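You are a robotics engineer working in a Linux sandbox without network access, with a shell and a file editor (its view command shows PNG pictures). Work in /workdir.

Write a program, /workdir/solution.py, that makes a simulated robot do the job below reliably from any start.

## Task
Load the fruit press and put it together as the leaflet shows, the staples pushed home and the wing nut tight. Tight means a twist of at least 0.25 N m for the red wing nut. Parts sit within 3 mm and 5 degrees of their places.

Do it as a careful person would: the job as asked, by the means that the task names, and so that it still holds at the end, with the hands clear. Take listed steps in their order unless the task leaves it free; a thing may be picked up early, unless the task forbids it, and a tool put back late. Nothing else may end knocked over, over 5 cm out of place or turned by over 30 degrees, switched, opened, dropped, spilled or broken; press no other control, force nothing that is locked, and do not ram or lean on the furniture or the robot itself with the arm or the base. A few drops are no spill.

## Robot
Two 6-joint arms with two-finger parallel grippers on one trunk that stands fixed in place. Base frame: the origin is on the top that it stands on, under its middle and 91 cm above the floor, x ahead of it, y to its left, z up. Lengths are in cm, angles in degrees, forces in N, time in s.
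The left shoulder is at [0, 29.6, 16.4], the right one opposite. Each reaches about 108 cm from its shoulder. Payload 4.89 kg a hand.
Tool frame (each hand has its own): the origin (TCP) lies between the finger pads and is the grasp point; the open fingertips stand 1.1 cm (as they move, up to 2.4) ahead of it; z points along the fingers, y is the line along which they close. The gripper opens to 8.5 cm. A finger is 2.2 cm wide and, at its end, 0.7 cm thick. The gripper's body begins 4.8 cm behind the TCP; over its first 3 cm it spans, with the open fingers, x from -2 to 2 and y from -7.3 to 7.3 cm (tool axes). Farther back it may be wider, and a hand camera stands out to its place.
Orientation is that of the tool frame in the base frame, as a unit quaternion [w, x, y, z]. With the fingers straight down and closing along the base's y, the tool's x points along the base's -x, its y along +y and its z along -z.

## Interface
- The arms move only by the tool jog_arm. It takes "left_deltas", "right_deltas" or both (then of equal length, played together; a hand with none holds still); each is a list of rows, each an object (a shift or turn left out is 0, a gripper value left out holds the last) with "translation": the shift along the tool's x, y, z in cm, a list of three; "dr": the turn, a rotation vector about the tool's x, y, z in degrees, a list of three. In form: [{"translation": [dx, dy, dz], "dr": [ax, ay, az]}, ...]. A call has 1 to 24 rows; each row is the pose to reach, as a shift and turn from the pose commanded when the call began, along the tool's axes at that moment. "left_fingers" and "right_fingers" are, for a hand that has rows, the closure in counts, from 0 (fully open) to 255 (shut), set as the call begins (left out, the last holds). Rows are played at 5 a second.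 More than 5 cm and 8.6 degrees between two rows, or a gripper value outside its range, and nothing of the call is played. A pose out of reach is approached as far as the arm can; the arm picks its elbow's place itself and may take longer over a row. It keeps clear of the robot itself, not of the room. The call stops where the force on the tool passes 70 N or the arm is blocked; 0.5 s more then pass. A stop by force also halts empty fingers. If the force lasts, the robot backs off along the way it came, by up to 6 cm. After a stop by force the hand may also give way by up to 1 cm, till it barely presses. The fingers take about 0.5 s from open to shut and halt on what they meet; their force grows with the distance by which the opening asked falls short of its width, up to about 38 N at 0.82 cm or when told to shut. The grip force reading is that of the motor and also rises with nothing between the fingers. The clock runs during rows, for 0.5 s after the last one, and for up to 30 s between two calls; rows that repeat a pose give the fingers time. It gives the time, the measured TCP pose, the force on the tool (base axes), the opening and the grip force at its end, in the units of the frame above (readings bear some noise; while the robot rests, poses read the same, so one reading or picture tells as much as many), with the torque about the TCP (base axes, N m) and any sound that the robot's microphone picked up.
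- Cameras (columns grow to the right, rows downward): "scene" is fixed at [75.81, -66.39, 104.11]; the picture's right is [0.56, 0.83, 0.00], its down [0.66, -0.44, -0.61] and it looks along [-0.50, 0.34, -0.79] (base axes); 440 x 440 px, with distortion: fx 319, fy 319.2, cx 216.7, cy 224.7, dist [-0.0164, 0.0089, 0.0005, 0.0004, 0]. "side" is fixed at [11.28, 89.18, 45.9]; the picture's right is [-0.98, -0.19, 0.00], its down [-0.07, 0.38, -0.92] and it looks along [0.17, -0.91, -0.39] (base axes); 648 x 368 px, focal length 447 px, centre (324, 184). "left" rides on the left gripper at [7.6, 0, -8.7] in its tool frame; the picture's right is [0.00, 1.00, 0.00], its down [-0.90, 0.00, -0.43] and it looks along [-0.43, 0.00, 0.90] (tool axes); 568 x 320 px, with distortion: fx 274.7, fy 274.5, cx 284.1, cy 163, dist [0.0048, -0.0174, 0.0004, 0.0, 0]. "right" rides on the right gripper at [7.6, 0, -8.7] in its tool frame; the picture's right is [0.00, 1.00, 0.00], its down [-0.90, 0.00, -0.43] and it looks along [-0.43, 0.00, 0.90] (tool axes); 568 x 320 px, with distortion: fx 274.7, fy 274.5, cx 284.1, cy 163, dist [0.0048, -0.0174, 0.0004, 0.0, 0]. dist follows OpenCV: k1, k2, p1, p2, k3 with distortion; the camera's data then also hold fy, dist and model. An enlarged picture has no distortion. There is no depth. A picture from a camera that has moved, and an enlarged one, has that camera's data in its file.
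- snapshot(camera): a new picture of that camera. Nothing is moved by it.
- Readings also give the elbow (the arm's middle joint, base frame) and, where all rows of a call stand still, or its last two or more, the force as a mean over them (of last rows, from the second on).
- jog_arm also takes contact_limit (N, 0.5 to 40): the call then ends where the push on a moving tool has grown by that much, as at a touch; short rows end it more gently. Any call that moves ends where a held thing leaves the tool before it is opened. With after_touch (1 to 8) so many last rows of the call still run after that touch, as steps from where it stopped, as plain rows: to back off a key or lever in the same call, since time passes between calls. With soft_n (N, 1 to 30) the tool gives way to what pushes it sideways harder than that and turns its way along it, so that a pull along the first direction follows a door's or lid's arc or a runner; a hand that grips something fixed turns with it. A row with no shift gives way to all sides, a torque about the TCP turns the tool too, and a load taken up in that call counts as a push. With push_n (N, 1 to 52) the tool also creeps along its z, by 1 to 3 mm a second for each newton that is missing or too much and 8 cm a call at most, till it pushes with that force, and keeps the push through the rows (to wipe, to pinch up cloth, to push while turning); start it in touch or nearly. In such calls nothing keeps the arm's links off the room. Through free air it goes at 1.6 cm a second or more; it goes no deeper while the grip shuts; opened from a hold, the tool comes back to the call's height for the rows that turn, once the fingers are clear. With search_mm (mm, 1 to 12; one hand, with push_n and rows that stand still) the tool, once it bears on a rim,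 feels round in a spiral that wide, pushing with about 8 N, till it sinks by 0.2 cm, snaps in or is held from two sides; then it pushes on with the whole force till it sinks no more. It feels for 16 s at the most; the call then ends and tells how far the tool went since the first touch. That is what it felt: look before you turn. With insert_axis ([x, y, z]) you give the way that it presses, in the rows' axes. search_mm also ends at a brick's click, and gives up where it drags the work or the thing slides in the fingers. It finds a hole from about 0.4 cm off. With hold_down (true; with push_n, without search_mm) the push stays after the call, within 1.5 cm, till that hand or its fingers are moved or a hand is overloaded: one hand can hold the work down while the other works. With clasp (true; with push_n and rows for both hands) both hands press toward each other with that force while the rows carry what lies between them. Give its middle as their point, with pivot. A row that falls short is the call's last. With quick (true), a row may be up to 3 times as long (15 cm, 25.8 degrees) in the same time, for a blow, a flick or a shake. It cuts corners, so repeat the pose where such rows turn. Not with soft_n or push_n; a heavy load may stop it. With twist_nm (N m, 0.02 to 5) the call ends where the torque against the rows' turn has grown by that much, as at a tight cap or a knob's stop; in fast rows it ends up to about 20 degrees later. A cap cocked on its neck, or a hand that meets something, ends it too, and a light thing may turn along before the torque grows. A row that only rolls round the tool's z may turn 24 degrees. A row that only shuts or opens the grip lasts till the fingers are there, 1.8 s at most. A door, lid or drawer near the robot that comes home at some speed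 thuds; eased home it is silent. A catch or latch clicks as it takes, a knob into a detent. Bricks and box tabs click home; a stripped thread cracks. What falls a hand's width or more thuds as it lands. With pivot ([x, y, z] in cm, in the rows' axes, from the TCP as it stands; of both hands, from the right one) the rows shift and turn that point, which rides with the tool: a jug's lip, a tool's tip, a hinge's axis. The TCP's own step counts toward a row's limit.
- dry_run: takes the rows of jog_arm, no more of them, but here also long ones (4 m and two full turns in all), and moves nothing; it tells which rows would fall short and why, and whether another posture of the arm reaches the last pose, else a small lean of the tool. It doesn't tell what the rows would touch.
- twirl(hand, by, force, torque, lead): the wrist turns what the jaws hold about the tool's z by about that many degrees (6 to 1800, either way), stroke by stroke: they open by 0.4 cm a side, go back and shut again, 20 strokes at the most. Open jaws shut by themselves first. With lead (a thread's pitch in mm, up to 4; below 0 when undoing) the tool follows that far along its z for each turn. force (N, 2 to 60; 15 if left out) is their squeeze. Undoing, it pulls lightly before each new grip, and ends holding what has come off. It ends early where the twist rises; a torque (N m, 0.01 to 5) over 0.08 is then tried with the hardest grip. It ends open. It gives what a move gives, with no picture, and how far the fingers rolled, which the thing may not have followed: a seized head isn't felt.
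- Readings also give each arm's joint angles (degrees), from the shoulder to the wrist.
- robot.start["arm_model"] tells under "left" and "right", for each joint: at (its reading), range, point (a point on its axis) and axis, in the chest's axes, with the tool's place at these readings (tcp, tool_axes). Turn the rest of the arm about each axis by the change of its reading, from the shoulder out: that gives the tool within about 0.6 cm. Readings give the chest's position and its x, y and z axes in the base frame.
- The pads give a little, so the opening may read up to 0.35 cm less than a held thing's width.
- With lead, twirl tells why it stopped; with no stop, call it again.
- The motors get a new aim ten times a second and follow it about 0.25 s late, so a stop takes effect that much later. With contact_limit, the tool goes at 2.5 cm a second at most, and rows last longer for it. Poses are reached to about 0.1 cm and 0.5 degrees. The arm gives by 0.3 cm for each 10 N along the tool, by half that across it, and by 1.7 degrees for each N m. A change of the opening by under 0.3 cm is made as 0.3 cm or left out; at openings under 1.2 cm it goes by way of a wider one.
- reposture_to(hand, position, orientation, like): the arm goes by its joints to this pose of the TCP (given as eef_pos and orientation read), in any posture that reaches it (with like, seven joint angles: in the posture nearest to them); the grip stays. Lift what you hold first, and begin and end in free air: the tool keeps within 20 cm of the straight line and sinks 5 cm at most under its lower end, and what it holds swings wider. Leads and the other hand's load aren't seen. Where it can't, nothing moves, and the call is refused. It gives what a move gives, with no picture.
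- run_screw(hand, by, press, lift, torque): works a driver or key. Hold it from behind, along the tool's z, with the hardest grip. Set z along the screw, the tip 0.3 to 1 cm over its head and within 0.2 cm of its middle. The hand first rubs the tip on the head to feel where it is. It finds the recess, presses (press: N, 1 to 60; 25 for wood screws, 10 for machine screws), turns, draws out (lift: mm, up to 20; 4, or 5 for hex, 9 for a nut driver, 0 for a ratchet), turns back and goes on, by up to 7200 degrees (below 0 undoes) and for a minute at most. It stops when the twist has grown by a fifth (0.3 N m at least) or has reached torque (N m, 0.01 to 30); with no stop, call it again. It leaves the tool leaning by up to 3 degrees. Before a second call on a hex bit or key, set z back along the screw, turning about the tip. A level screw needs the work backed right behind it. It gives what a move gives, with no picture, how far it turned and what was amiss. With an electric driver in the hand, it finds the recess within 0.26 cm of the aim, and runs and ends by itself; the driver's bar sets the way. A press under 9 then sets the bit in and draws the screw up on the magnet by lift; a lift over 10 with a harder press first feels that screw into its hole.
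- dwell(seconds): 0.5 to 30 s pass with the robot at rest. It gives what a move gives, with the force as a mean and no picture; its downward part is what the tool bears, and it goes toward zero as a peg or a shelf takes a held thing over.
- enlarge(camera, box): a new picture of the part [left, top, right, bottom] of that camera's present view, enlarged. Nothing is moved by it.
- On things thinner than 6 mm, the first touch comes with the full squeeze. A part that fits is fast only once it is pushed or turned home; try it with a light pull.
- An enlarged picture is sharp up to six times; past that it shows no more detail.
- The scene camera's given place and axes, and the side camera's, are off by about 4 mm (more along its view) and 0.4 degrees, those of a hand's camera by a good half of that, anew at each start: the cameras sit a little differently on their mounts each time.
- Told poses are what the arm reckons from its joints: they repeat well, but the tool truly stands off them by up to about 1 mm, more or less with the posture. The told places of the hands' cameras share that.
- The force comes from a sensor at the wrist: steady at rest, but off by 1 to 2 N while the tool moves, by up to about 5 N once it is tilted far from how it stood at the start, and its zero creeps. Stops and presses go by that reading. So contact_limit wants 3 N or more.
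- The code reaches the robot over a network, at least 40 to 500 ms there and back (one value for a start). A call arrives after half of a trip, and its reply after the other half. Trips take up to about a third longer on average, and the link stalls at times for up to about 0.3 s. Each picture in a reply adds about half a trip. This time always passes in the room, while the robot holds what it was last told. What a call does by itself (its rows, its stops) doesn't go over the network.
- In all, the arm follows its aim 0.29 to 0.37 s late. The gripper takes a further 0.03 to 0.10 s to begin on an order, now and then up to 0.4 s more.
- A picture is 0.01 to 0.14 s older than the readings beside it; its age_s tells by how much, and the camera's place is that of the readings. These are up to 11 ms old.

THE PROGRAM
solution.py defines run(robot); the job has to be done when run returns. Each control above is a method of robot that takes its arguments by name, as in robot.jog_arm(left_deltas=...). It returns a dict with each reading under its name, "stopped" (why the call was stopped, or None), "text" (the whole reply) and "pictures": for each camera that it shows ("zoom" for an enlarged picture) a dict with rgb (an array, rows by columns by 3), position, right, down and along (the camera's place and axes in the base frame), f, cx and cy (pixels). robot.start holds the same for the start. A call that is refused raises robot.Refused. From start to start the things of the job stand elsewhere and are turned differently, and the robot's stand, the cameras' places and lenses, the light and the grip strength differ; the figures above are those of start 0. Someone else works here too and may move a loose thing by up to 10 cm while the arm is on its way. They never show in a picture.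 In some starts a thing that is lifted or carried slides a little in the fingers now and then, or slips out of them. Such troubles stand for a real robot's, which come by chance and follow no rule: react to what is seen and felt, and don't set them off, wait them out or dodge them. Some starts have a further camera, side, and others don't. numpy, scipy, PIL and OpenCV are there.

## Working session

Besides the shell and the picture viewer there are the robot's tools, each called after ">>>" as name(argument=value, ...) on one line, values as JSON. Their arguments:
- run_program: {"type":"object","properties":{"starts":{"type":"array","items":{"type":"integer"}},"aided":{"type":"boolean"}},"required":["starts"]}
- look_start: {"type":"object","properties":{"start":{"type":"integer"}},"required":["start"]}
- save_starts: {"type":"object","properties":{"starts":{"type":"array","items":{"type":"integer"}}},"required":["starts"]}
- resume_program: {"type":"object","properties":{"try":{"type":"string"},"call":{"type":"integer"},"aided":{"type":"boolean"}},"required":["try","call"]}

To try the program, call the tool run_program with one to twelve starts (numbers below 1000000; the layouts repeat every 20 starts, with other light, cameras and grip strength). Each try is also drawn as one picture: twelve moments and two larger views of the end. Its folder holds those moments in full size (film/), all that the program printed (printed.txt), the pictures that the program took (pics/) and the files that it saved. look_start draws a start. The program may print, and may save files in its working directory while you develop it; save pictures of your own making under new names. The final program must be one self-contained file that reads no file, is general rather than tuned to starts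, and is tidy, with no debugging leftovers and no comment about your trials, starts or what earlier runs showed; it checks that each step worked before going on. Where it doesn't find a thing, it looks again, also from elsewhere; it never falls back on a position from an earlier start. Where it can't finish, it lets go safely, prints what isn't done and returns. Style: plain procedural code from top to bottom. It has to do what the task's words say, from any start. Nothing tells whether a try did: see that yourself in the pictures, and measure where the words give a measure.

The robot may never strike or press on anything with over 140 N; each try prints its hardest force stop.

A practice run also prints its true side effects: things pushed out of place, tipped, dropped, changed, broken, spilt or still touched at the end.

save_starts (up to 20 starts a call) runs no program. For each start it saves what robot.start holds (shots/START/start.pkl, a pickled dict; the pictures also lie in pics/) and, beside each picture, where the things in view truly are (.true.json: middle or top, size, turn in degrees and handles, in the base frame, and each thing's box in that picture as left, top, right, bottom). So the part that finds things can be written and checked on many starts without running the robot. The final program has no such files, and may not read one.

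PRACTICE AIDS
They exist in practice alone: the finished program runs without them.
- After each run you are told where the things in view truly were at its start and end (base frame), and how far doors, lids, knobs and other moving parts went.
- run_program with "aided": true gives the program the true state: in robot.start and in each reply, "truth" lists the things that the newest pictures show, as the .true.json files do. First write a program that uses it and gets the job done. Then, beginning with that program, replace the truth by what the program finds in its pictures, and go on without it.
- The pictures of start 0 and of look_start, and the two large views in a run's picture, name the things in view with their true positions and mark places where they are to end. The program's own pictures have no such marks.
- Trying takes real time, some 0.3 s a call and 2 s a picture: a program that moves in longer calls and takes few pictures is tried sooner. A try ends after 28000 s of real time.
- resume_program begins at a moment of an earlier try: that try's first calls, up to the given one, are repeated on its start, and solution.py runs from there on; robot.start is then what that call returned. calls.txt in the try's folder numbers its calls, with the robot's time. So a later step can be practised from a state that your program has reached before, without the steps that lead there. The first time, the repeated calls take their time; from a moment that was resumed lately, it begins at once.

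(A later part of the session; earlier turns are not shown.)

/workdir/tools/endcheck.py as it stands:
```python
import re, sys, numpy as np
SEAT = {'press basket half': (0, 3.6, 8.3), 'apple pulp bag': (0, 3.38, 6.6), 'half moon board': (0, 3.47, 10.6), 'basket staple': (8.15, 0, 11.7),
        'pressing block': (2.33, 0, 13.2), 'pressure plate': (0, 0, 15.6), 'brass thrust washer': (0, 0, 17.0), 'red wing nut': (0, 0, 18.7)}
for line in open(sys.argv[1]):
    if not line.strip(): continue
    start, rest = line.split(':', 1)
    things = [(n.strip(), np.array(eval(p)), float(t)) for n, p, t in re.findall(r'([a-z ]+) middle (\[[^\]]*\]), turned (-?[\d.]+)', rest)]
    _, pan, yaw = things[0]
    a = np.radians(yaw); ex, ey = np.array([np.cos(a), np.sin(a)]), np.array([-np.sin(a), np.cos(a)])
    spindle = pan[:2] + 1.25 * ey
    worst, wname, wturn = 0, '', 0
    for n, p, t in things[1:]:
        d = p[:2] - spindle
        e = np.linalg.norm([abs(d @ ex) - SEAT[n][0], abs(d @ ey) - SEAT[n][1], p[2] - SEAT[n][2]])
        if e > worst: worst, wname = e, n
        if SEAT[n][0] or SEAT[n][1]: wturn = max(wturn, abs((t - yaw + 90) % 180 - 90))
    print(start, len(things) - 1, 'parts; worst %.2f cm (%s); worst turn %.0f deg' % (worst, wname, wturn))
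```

```bash
cd /workdir && cmp solution.py /tmp/solution_035.py && echo same && cmp solution.py runs/036_start172/solution.py && echo same-as-run; cat > v/ends036.txt <<'EOF'
172: fruit press pan middle [35.0, -1.5, 9.5], turned -90.0 degrees; press basket half middle [32.6, -1.4, 8.3], turned 89.0 degrees; basket staple middle [36.1, -9.7, 11.7], turned -91.0 degrees; apple pulp bag middle [32.8, -1.6, 6.6], turned 90.0 degrees; half moon board middle [32.8, -1.4, 10.6], turned 91.0 degrees; pressing block middle [36.2, 0.8, 13.2], turned 90.0 degrees; press basket half middle [39.8, -1.6, 8.3], turned -91.0 degrees; basket staple middle [36.3, 6.7, 11.7], turned -90.0 degrees; apple pulp bag middle [39.5, -1.5, 6.6], turned 90.0 degrees; half moon board middle [39.7, -1.5, 10.6], turned -90.0 degrees; pressing block middle [36.2, -3.8, 13.2], turned 90.0 degrees; pressure plate middle [36.3, -1.4, 15.6], turned 8.0 degrees; brass thrust washer middle [36.3, -1.4, 17.0], turned 175.0 degrees; red wing nut middle [36.2, -1.5, 18.7], turned -86.0 degrees
173: fruit press pan middle [37.8, -1.5, 9.5], turned -84.0 degrees; press basket half middle [42.6, -1.1, 8.3], turned -85.0 degrees; basket staple middle [39.8, -9.6, 11.7], turned -84.0 degrees; apple pulp bag middle [35.7, -1.8, 6.6], turned 96.0 degrees; half moon board middle [42.5, -0.9, 10.6], turned -84.0 degrees; pressing block middle [39.2, -3.7, 13.2], turned 96.0 degrees; press basket half middle [35.5, -1.8, 8.3], turned 96.0 degrees; basket staple middle [38.2, 6.7, 11.7], turned 95.0 degrees; apple pulp bag middle [42.3, -1.1, 6.6], turned -85.0 degrees; half moon board middle [35.6, -1.7, 10.6], turned 96.0 degrees; pressing block middle [38.8, 0.9, 13.2], turned 96.0 degrees; pressure plate middle [38.9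, -1.4, 15.6], turned -137.0 degrees; brass thrust washer middle [39.0, -1.4, 17.0], turned -25.0 degrees; red wing nut middle [39.0, -1.4, 18.7], turned -82.0 degrees
174: fruit press pan middle [34.5, -0.4, 9.5], turned -92.0 degrees; press basket half middle [32.1, -0.3, 8.3], turned 88.0 degrees; basket staple middle [35.4, -8.6, 11.7], turned 88.0 degrees; apple pulp bag middle [32.3, -0.3, 6.6], turned 87.0 degrees; half moon board middle [32.2, -0.3, 10.6], turned 88.0 degrees; pressing block middle [35.7, 1.9, 13.2], turned 88.0 degrees; press basket half middle [39.3, -0.5, 8.3], turned -92.0 degrees; basket staple middle [36.0, 7.7, 11.7], turned -92.0 degrees; apple pulp bag middle [39.0, -0.5, 6.6], turned -92.0 degrees; half moon board middle [39.0, -0.5, 10.6], turned -92.0 degrees; pressing block middle [35.7, -2.7, 13.2], turned 88.0 degrees; pressure plate middle [35.7, -0.3, 15.6], turned -170.0 degrees; brass thrust washer middle [35.6, -0.3, 17.0], turned 70.0 degrees; red wing nut middle [35.7, -0.4, 18.7], turned -55.0 degrees
175: fruit press pan middle [35.0, -1.5, 9.5], turned -90.0 degrees; press basket half middle [32.6, -1.5, 8.3], turned 90.0 degrees; basket staple middle [36.2, 6.6, 11.7], turned -90.0 degrees; apple pulp bag middle [39.5, -1.5, 6.6], turned -90.0 degrees; half moon board middle [32.7, -1.5, 10.6], turned 90.0 degrees; pressing block middle [36.1, -3.8, 13.2], turned -90.0 degrees; press basket half middle [39.8, -1.5, 8.3], turned -90.0 degrees; basket staple middle [36.2, -9.7, 11.7], turned 90.0 degrees; apple pulp bag middle [32.8, -1.5, 6.6], turned 90.0 degrees; half moon board middle [39.6, -1.5, 10.6], turned -89.0 degrees; pressing block middle [36.1, 0.9, 13.2], turned 91.0 degrees; pressure plate middle [36.1, -1.4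, 15.6], turned -156.0 degrees; brass thrust washer middle [36.3, -1.5, 17.0], turned -178.0 degrees; red wing nut middle [36.2, -1.5, 18.7], turned -86.0 degrees
196: fruit press pan middle [37.5, -1.6, 9.5], turned -88.0 degrees; press basket half middle [35.0, -1.7, 8.3], turned 91.0 degrees; basket staple middle [38.9, -9.7, 11.7], turned -88.0 degrees; half moon board middle [35.2, -1.8, 10.6], turned 92.0 degrees; pressing block middle [38.9, -3.9, 13.2], turned -87.0 degrees; press basket half middle [42.2, -1.5, 8.3], turned -88.0 degrees; basket staple middle [38.3, 6.5, 11.7], turned 92.0 degrees; apple pulp bag middle [42.1, -1.4, 6.6], turned -89.0 degrees; half moon board middle [42.1, -1.3, 10.6], turned -88.0 degrees; pressing block middle [38.6, 0.8, 13.2], turned -87.0 degrees; pressure plate middle [38.7, -1.5, 15.6], turned -55.0 degrees; brass thrust washer middle [38.7, -1.5, 17.0], turned -152.0 degrees; red wing nut middle [38.7, -1.6, 18.7], turned -27.0 degrees
197: fruit press pan middle [31.7, -3.4, 9.5], turned -89.0 degrees; press basket half middle [29.3, -3.5, 8.3], turned 91.0 degrees; basket staple middle [32.8, 4.7, 11.7], turned 92.0 degrees; apple pulp bag middle [29.5, -3.4, 6.6], turned 91.0 degrees; half moon board middle [29.4, -3.5, 10.6], turned 91.0 degrees; pressing block middle [32.9, -5.6, 13.2], turned -89.0 degrees; press basket half middle [36.6, -3.2, 8.3], turned -89.0 degrees; basket staple middle [33.0, -11.5, 11.7], turned 92.0 degrees; apple pulp bag middle [36.3, -3.3, 6.6], turned -89.0 degrees; half moon board middle [36.3, -3.2, 10.6], turned -90.0 degrees; pressing block middle [32.9, -1.1, 13.2], turned 91.0 degrees; pressure plate middle [32.9, -3.3, 15.6], turned -109.0 degrees; brass thrust washer middle [32.8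, -3.3, 17.0], turned -20.0 degrees; red wing nut middle [32.9, -3.4, 18.7], turned 36.0 degrees
198: fruit press pan middle [35.3, 2.1, 9.5], turned -90.0 degrees; press basket half middle [40.1, 2.2, 8.3], turned -90.0 degrees; basket staple middle [36.5, 10.3, 11.7], turned -89.0 degrees; apple pulp bag middle [33.2, 2.1, 6.6], turned 90.0 degrees; half moon board middle [40.0, 2.2, 10.6], turned -90.0 degrees; pressing block middle [36.6, -0.2, 13.2], turned -89.0 degrees; press basket half middle [32.9, 2.2, 8.3], turned 90.0 degrees; basket staple middle [36.5, -6.0, 11.7], turned -89.0 degrees; apple pulp bag middle [39.9, 2.2, 6.6], turned -89.0 degrees; half moon board middle [33.1, 2.2, 10.6], turned 90.0 degrees; pressing block middle [36.5, 4.4, 13.2], turned 91.0 degrees; pressure plate middle [36.5, 2.1, 15.6], turned 112.0 degrees; brass thrust washer middle [36.6, 2.1, 17.0], turned 175.0 degrees; red wing nut middle [36.6, 2.1, 18.7], turned -85.0 degrees
199: fruit press pan middle [34.5, 4.7, 9.5], turned -87.0 degrees; press basket half middle [39.4, 5.0, 8.3], turned -87.0 degrees; basket staple middle [36.1, -3.3, 11.7], turned 93.0 degrees; apple pulp bag middle [32.4, 4.5, 6.6], turned 92.0 degrees; half moon board middle [32.3, 4.6, 10.6], turned 93.0 degrees; pressing block middle [35.6, 7.0, 13.2], turned 93.0 degrees; press basket half middle [32.2, 4.6, 8.3], turned 92.0 degrees; basket staple middle [35.4, 12.8, 11.7], turned -87.0 degrees; apple pulp bag middle [39.3, 4.9, 6.6], turned -88.0 degrees; half moon board middle [39.2, 4.9, 10.6], turned -87.0 degrees; pressing block middle [35.9, 2.4, 13.2], turned -87.0 degrees; pressure plate middle [35.7, 4.8, 15.6], turned -54.0 degrees; brass thrust washer middle [35.7, 4.7, 17.0], turned 34.0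 degrees; red wing nut middle [35.7, 4.7, 18.7], turned 158.0 degrees
EOF
python3 tools/endcheck.py v/ends036.txt; cat src/20_shapes.py
```

```text
same
same-as-run
172 13 parts; worst 0.16 cm (basket staple); worst turn 1 deg
173 13 parts; worst 0.16 cm (basket staple); worst turn 1 deg
174 13 parts; worst 0.23 cm (half moon board); worst turn 1 deg
175 13 parts; worst 0.18 cm (pressure plate); worst turn 1 deg
196 12 parts; worst 0.19 cm (basket staple); worst turn 1 deg
197 13 parts; worst 0.17 cm (brass thrust washer); worst turn 1 deg
198 13 parts; worst 0.11 cm (press basket half); worst turn 1 deg
199 13 parts; worst 0.18 cm (apple pulp bag); worst turn 1 deg


# ---------------------------------------------------------------- shapes
# A shape holds convex solids (rows of face planes) and samples of its edges (rows of point,
# direction, the normals of both faces, 1 where the edge shows only as an outline, and its rounding).

def arc(radius, first=0.0, last=360.0, count=24, centre=(0, 0)):
    angles = np.radians(np.linspace(first, last, count, endpoint=last - first != 360))
    return np.c_[np.cos(angles), np.sin(angles)] * radius + centre


def rectangle(x0, x1, y0, y1):
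    return np.array([[x0, y0], [x1, y0], [x1, y1], [x0, y1]], float)


def segment(radius, flat, count=13):
    angle = np.degrees(np.arcsin(flat / radius))
    return arc(radius, angle, 180 - angle, count)


def side_normals(outline):
    along = unit(np.roll(outline, -1, axis=0) - outline)
    return np.c_[along[:, 1], -along[:, 0], np.zeros(len(outline))]


def solid(outline, low, high):
    normals = side_normals(outline)
    sides = np.c_[normals, -(normals[:, :2] * outline).sum(1)]
    return np.vstack([sides, [0, 0, 1, -high], [0, 0, -1, low]])


def edge(start, end, first, second, outline_only=0, spacing=0.4):
    start, end = np.array(start, float), np.array(end, float)
    count = max(1, int(round(norm(end - start) / spacing)))
    points = start + (end - start) * ((np.arange(count) + 0.5) / count)[:, None]
    return np.c_[points, np.tile(np.r_[unit(end - start), first, second, outline_only, 0], (count, 1))]


def rim(outline, height, facing=1, closed=True, spacing=0.4):
    """The edges of an outline at one height, between a level face and the sides."""
    pairs = zip(outline, np.roll(outline, -1, axis=0), side_normals(outline))
    rows = [edge([*a, height], [*b, height], (0, 0, facing), n, 0, spacing) for a, b, n in pairs]
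    return np.vstack(rows if closed else rows[:-1])


def uprights(outline, low, high, spacing=0.4):
    normals = side_normals(outline)
    corners = zip(outline, np.roll(normals, 1, axis=0), normals)
    return np.vstack([edge([*p, low], [*p, high], a, b, a @ b > 0.8, spacing) for p, a, b in corners])


def prism(outline, low, high, spacing=0.4):
    edges = [rim(outline, high, 1, True, spacing), rim(outline, low, -1, True, spacing), uprights(outline, low, high, spacing)]
    return {'solids': [solid(outline, low, high)], 'edges': np.vstack(edges)}


def rounded(shape, radius):
    shape['edges'][:, 13] = radius
    shape['edges'][:, 12] = np.maximum(shape['edges'][:, 12], radius > 0.15)
    return shape


def marks(*edges):
    return {'solids': [], 'edges': np.vstack(edges)}


def bulk(*solids):
    return {'solids': list(solids), 'edges': np.zeros((0, 14))}


def hole(radius, height, centre=(0, 0), count=16):
    edges = rim(arc(radius, count=count, centre=centre), height, spacing=0.3)
    edges[:, 9:12] = (0, 0, 1)
    return marks(edges)


def placed(pose, shape):
    edges = shape['edges'].copy()
    edges[:, :3] = moved(pose, edges[:, :3])
    for column in (3, 6, 9):
        edges[:, column:column + 3] = edges[:, column:column + 3] @ pose[:3, :3].T
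    return {'solids': [planes @ inv(pose) for planes in shape['solids']], 'edges': edges}


def depth_outside(planes, points):
    """How far the points are outside a convex solid at least; negative inside it."""
    return (points @ planes[:, :3].T + planes[:, 3]).max(-1)


def joined(*shapes):
    """One shape from several, without the edges that are buried in it."""
    solids = [planes for shape in shapes for planes in shape['solids']]
    edges = np.vstack([shape['edges'] for shape in shapes])
    for planes in solids:
        edges = edges[depth_outside(planes, edges[:, :3]) > -0.08]
    low, high = edges[:, :3].min(0), edges[:, :3].max(0)
    return {'solids': solids, 'edges': edges, 'middle': (low + high) / 2, 'reach': norm(high - low) / 2}


def slab(length, width, corner):
    """The outline of a rectangle with round corners."""
    x, y = length / 2 - corner, width / 2 - corner
    return np.vstack([arc(corner, 90 * i, 90 * i + 90, 3, centre) for i, centre in enumerate([(x, y), (-x, y), (-x, -y), (x, -y)])])


FLOOR, SPINDLE_TOP, SPINDLE_RADIUS = 4.0, 19.0, 0.8
PAN_RADIUS, PAN_UNDERSIDE, PAN_RIM = 10.83, 3.0, 5.52
WALL_INNER, WALL_OUTER, WALL_TOP = 6.23, 6.91, 8.5
LUG_X, LUG_Y, LUG_TOP = 8.2, 1.1, 7.47
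PIN_LENGTH = 2.2
BOARD_TOP = 1.2
ACROSS_X = frame([[0, 0, 1], [1, 0, 0], [0, 1, 0]])


def pan_shape():
    outer, inner = arc(PAN_RADIUS + 0.02, count=48), arc(PAN_RADIUS - 0.5, count=48)
    ring = [hole(radius, FLOOR + 0.38, count=48) for radius in (7.21, 7.65)]
    wall = [solid(np.vstack([arc(PAN_RADIUS, a, a + 22.5, 2), arc(PAN_RADIUS - 0.4, a, a + 22.5, 2)[::-1]]), FLOOR, PAN_RIM)
            for a in np.arange(0, 360, 22.5)]
    tabs = [marks(rim(rectangle(a, b, -0.13, 0.13), FLOOR + 0.4, spacing=0.15)) for a, b in ((6.0, 7.2), (-7.2, -6.0))]
    spout = [edge((x, -11.2, 3.6), (x, -12.8, 3.6), (0, 0, 1), (0, 0, 1), 0, 0.2) for x in (-0.55, 0.55)]
    spindle = arc(SPINDLE_RADIUS + 0.015, count=16)
    feet = [solid(arc(1.5, count=8, centre=centre), 0, FLOOR) for centre in arc(8.7, 45, 405, 4)]
    return joined(bulk(solid(arc(PAN_RADIUS, count=16), PAN_UNDERSIDE, FLOOR), *feet, *wall, solid(rectangle(-0.6, 0.6, -13.3, -10), 1.5, 3.6)),
                  marks(rim(outer, PAN_RIM, spacing=0.7), rim(inner, PAN_RIM, spacing=0.7), *spout), *ring, *tabs,
                  bulk(solid(spindle, FLOOR, SPINDLE_TOP - 0.15)), marks(uprights(spindle, FLOOR + 0.5, SPINDLE_TOP - 0.3, 0.5)),
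                  hole(0.63, SPINDLE_TOP), marks(edge((-1, 0, 0), (1, 0, 0), (0, 0, -1), (0, 0, -1))))


def half_shape():
    inner, outer, hoop = segment(WALL_INNER + 0.02, 0.35, 17), segment(WALL_OUTER + 0.02, 0.37, 17), segment(7.08, 0.4, 17)
    wall = np.vstack([outer, inner[::-1]])
    staves = [solid(np.array([hoop[i], hoop[i + 2], inner[i + 2], inner[i]]), 0, WALL_TOP) for i in range(0, 16, 2)]
    hoops = np.vstack([rim(hoop, height, closed=False, spacing=0.6) for height in (1.48, 3.05, 6.0, 7.55)])
    hoops[:, 6:9] = hoops[:, 9:12]
    gaps = []
    for i in range(2, 16, 2):
        inward = np.r_[-unit(inner[i]), 0]
        gaps += [edge([*inner[i], WALL_TOP], [*outer[i], WALL_TOP], (0, 0, 1), (0, 0, 1), 0, 0.3),
                 edge([*inner[i], 0.3], [*inner[i], WALL_TOP - 0.3], inward, inward, 0, 1.0)]
    lugs = []
    for x in (-LUG_X, LUG_X):
        lugs += [prism(arc(0.75, count=16, centre=(x, LUG_Y)), 5.93, LUG_TOP), hole(0.35, LUG_TOP, (x, LUG_Y), 10)]
    return joined(bulk(*staves), marks(rim(wall, WALL_TOP), rim(wall, 0, -1), uprights(wall, 0, WALL_TOP), hoops, *gaps), *lugs)


def leaflet_shape():
    """A card that leans back on a stand."""
    profile, facing = np.array([[-9.65, 0], [9.65, 0], [4.5, 26.5]]), (0, -0.88, 0.47)
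    card = [(-21, -9.65, 0), (21, -9.65, 0), (21, 4.5, 26.5), (-21, 4.5, 26.5)]
    edges = [edge(a, b, facing, np.negative(facing), 0, 1.0) for a, b in zip(card, card[1:] + card[:1])]
    return joined(marks(*edges, rim(rectangle(-21, 21, -9.6, 9.65), 0.1, spacing=1.0)),
                  bulk(solid(profile, -21, 21) @ inv(ACROSS_X)))


SHAPES = {
    'pan': pan_shape(),
    'bag': joined(rounded(prism(segment(5.74, 1.02), 0, 5.18), 0.14)),
    'half': half_shape(),
    'staple': joined(rounded(prism(rectangle(-0.5, 0.5, -1.8, 1.8), PIN_LENGTH, 4.8, 0.2), 0.28),
                     *[prism(arc(0.3, count=12, centre=(0, y)), 0, PIN_LENGTH, 0.25) for y in (-LUG_Y, LUG_Y)]),
    'moon': joined(prism(segment(6.02, 0.91), 0, 1.17), rounded(prism(rectangle(-4.02, 4.02, 2.5, 3.84), 1.17, 2.77), 0.1)),
    'block': joined(rounded(prism(rectangle(-1.1, 1.1, -4.3, 4.3), 0, 2.4), 0.14)),
    'plate': joined(prism(arc(4.34, count=32), 0, 0.8), prism(arc(1.73), 0.8, 2.38), hole(0.87, 2.38)),
    'washer': joined(prism(arc(1.83), 0, 0.39), hole(0.89, 0.39)),
    'nut': joined(prism(arc(1.83, count=8), 0, 2.98), hole(0.83, 2.98, count=12),
                  *[rounded(prism(rectangle(x, x + 3.3, -0.7, 0.7), 1.2, 2.98), 0.4) for x in (1.5, -4.8)]),
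    'board': {**joined(prism(slab(27, 29, 1.3), 0, BOARD_TOP, 0.8)), 'solids': [solid(slab(27, 29, 1.3), -9, BOARD_TOP)]},
    'holder': joined(prism(rectangle(-2.1, 2.1, -2.5, 2.5), -0.4, PIN_LENGTH, 0.8)),
    'leaflet': leaflet_shape(),
    'unseen': joined(prism(rectangle(14, 90, -70, 70), 0, 20, 50), prism(rectangle(56, 90, -32, 32), 20, 29, 50)),
}
```

View /workdir/runs/036_start172/film.png

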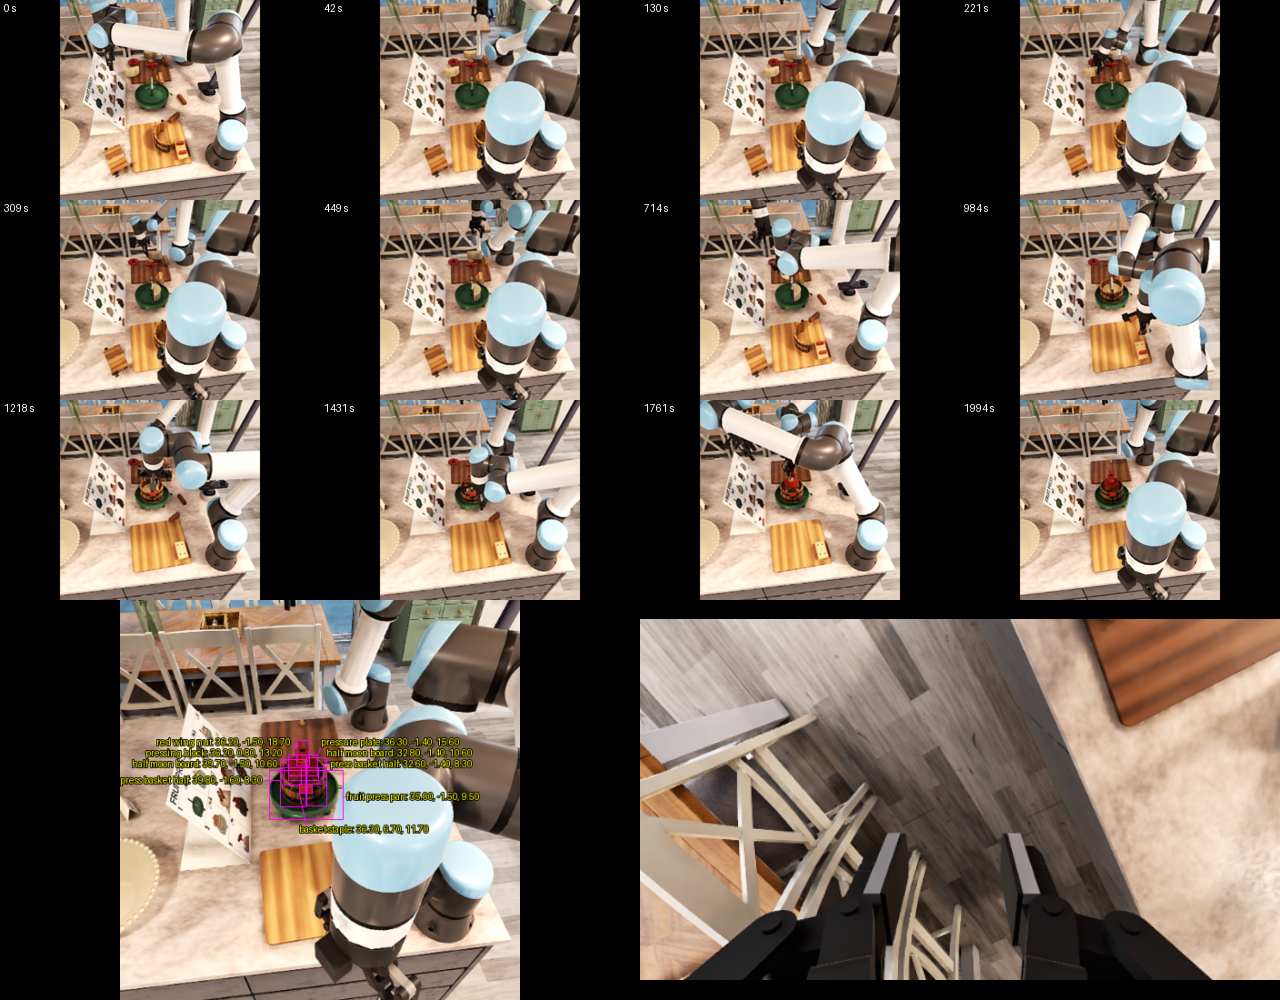

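View /workdir/runs/036_start196/film.png

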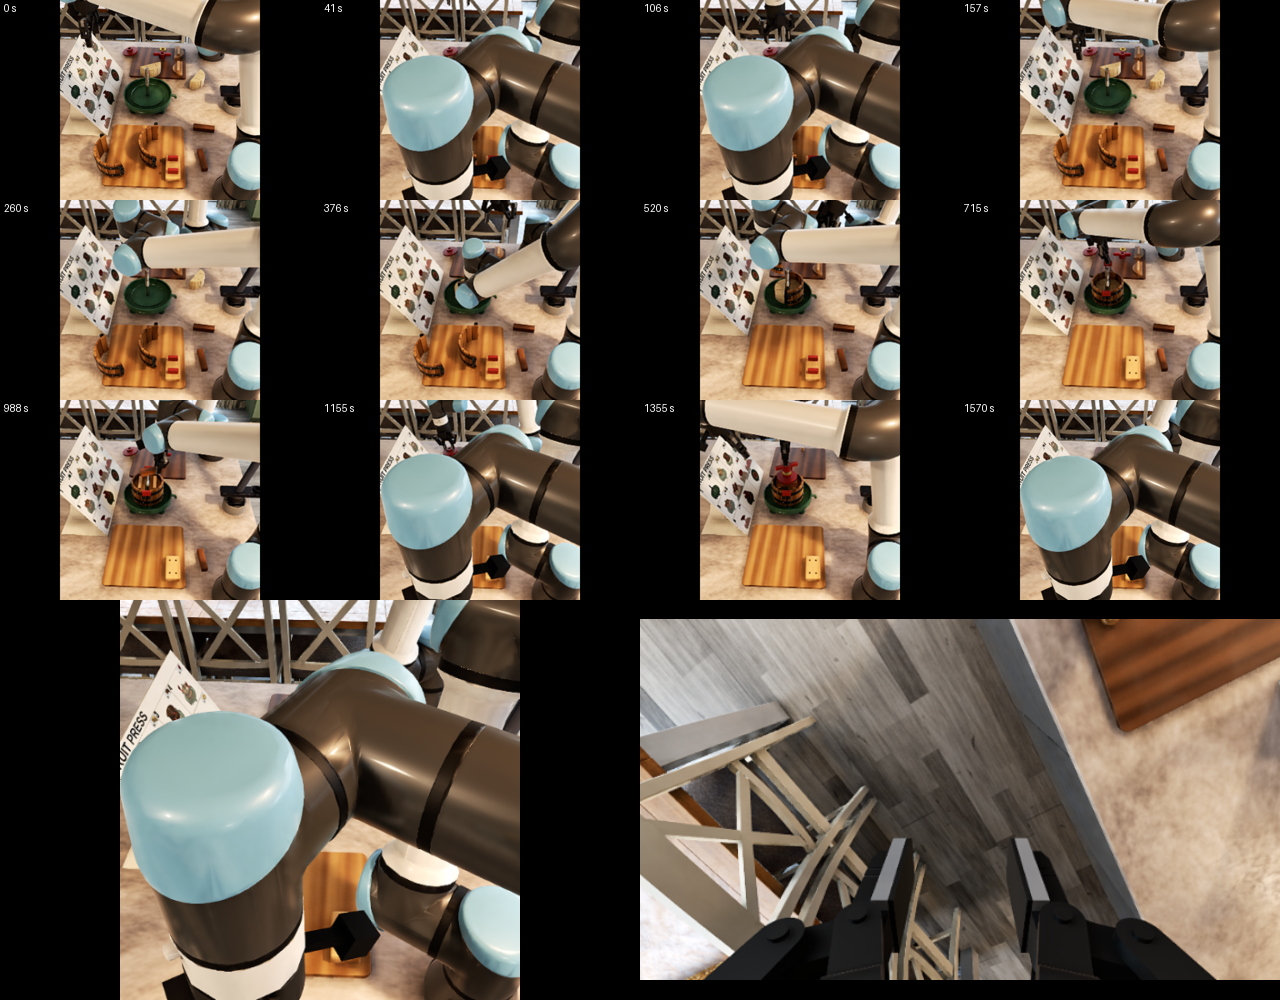

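```bash
cd /workdir && cat tools/pics.py; grep -n "def likes_of" -A12 solution.py; grep -n "^LIKE\|^SYMM\|^TASK" -A14 solution.py | head -60; for t in 300 450 600 714 800; do awk -v t=$t '$2>=t{print; exit}' runs/036_start172/calls.txt; done; echo; for t in 376 450 520 600 715; do awk -v t=$t '$2>=t{print; exit}' runs/036_start196/calls.txt; done; ls runs/036_start172/pics | wc -l;  ls runs/036_start172/pics | head -8
```

```text
"""pics.py RUN from to [cols] [scale]: the program's pictures between two calls -> v/a.png"""
import sys,glob,re,cv2,numpy as np
run,a,b=sys.argv[1],int(sys.argv[2]),int(sys.argv[3]); cols=int(sys.argv[4]) if len(sys.argv)>4 else 4; k=float(sys.argv[5]) if len(sys.argv)>5 else 0.7
fs=sorted((int(re.match(r'\d+',f.split('/')[-1]).group()),f) for f in glob.glob(f'/workdir/runs/{run}/pics/*.png'))
ims=[]
for n,f in fs:
    if a<=n<=b and 'scene' not in f and 'side' not in f and (len(sys.argv)<7 or 'zoom' in f):
        im=cv2.resize((255*(cv2.imread(f)/255.)**0.7).astype(np.uint8)[::-1,::-1],(int(568*k),int(320*k)),interpolation=cv2.INTER_AREA)
        cv2.putText(im,f.split('/')[-1][:-4],(3,14),0,0.5,(255,255,0),1,cv2.LINE_AA); ims.append(im)
while len(ims)%cols: ims.append(np.zeros_like(ims[0]))
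cv2.imwrite('/workdir/v/a.png',np.vstack([np.hstack(ims[i:i+cols]) for i in range(0,len(ims),cols)])); print(len(ims))
1329:def likes_of(kind):
1330-    """The changes of pose that leave a kind looking and fitting the same."""
1331-    middle = SHAPES[kind]['middle']
1332-    yaws = {'staple': 180, 'block': 180, 'plate': 30, 'washer': 30, 'nut': 30}.get(kind, 360)
1333-    flips = (0, 180) if kind in ('bag', 'block', 'washer') else (0,)
1334-    return [turn(z=yaw) @ turned_about(np.eye(4), middle, (0, flip, 0)) for yaw in range(0, 360, yaws) for flip in flips]
1335-
1336-
1337-def way_in(tool):
1338-    """The poses from which the tool comes in to a grasp: high up, and a little way back along the fingers."""
1339-    back = tool @ shift(z=-6)
1340-    return shift(z=max(0, 13.5 - back[2, 3])) @ back, back
1341-
1248:TASK = {
1249-    'bag': ([turn(z=yaw) @ shift(z=FLOOR) for yaw in (0, 180)], 1.0),
1250-    'half': ([turn(z=yaw) @ shift(z=FLOOR) for yaw in (0, 180)], 1.2),
1251-    'staple': ([shift(x, 0, FLOOR + LUG_TOP - PIN_LENGTH) for x in (LUG_X, -LUG_X)], 2.9),
1252-    'moon': ([turn(z=yaw) @ shift(z=9.2) for yaw in (0, 180)], 4.6),
1253-    'block': ([shift(x, 0, 12.0) for x in (2.33, -2.33)], 1.2),
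1254-    'plate': ([shift(z=14.4)], 5.3),
1255-    'washer': ([shift(z=16.8)], 2.9),
1256-    'nut': ([shift(z=17.2)], 2.5),
1257-}
1258-
1259-
1260-def pinches(point, closing, pointing, width, tilts, cost=0.0, bite=0.0):
1261-    """Grasps whose fingertips reach as far as the point, tilted about a line along which they close, that bite behind it."""
1262-    grasps, closing, pointing = [], np.array(closing, float), np.array(pointing, float)
118 300.0 s jog_arm
177 450.2 s jog_arm
240 609.9 s jog_arm
288 714.2 s enlarge
330 800.7 s jog_arm

160 378.6 s jog_arm
195 452.4 s jog_arm
234 520.1 s enlarge
275 601.0 s jog_arm
334 715.0 s enlarge
676
000_left.json
000_left.png
000_right.json
000_right.png
000_scene.json
000_scene.png
000_side.json
000_side.png
```

```bash
cd /workdir && python3 tools/pics.py 036_start172 120 300 6 0.45 z && cp v/a.png v/a172.png && python3 tools/pics.py 036_start196 150 250 5 0.5 z && cp v/a.png v/a196.png
```

```text
24
30
```

View /workdir/v/a172.png

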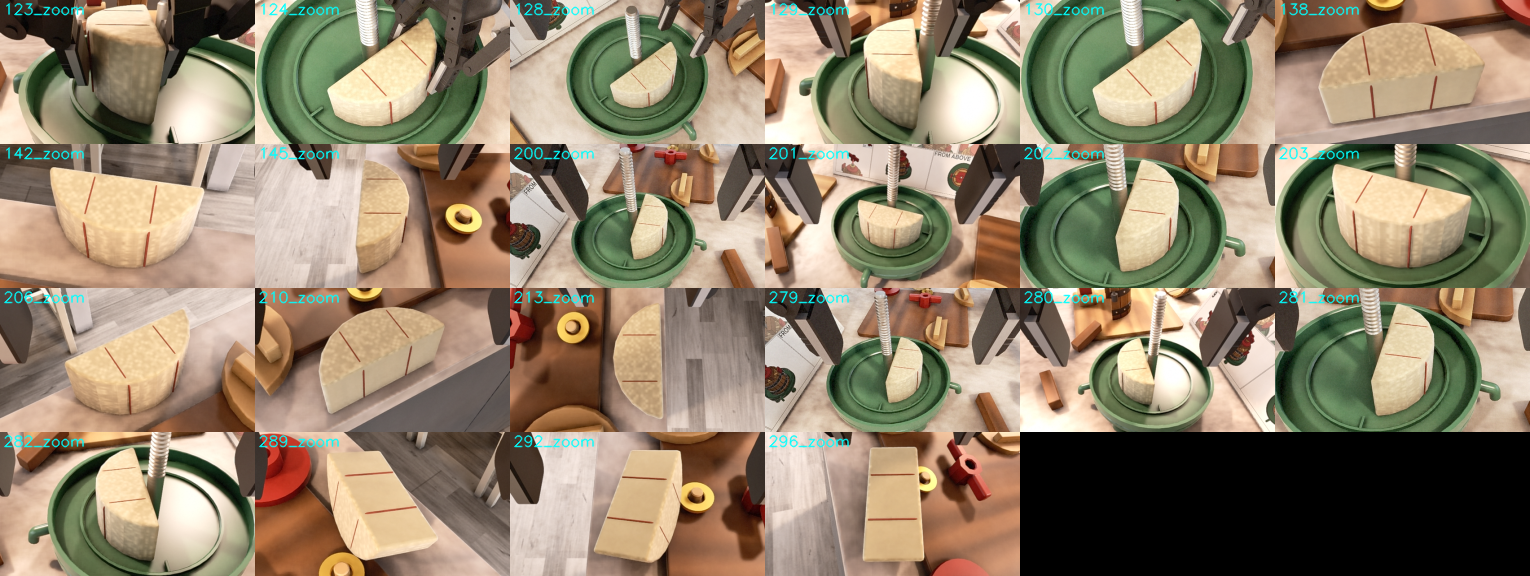

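View /workdir/v/a196.png

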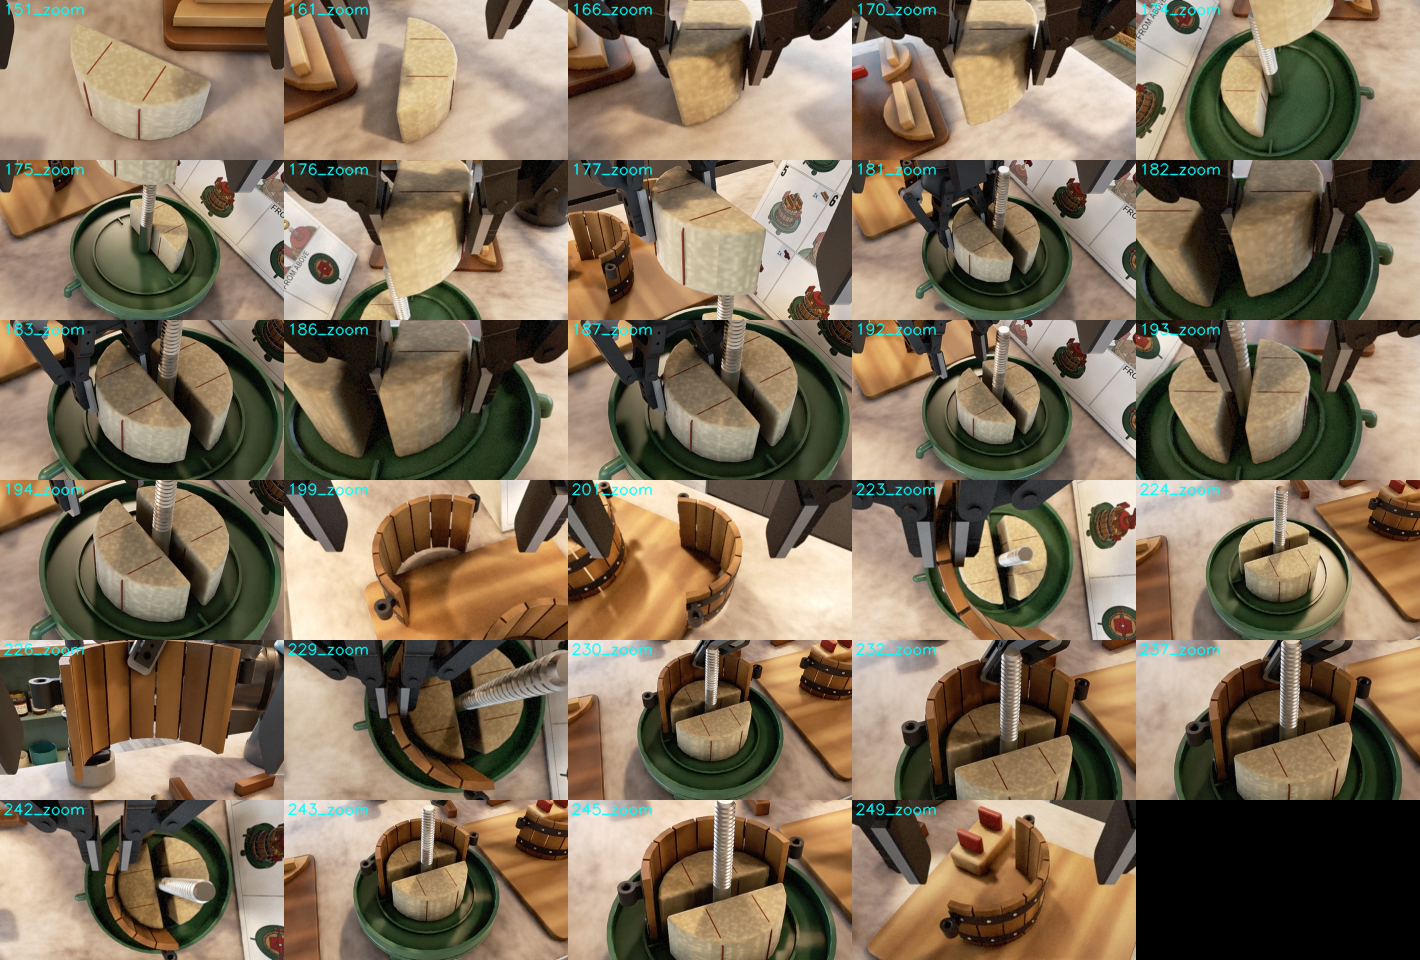

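```bash
cd /workdir && python3 tools/pics.py 036_start172 296 400 5 0.5 z && cp v/a.png v/a172.png; python3 tools/pics.py 036_start172 214 236 4 0.6 && cp v/a.png v/b172.png; sed -n 214,240p runs/036_start172/calls.txt | tr '\n' ';'
```

```text
35
8
214 529.2 s jog_arm;215 530.3 s jog_arm;216 534.9 s jog_arm;217 535.2 s snapshot;218 538.5 s jog_arm;219 538.8 s snapshot;220 541.5 s jog_arm;221 541.8 s snapshot;222 546.9 s jog_arm;223 547.3 s snapshot;224 550.0 s jog_arm;225 550.3 s snapshot;226 553.3 s jog_arm;227 553.6 s snapshot;228 556.3 s jog_arm;229 556.6 s snapshot;230 560.5 s jog_arm;231 561.8 s dwell;232 563.1 s jog_arm;233 563.4 s snapshot;234 567.0 s jog_arm;235 567.4 s snapshot;236 571.1 s jog_arm;237 571.4 s snapshot;238 575.2 s jog_arm;239 575.5 s snapshot;240 609.9 s jog_arm;
```

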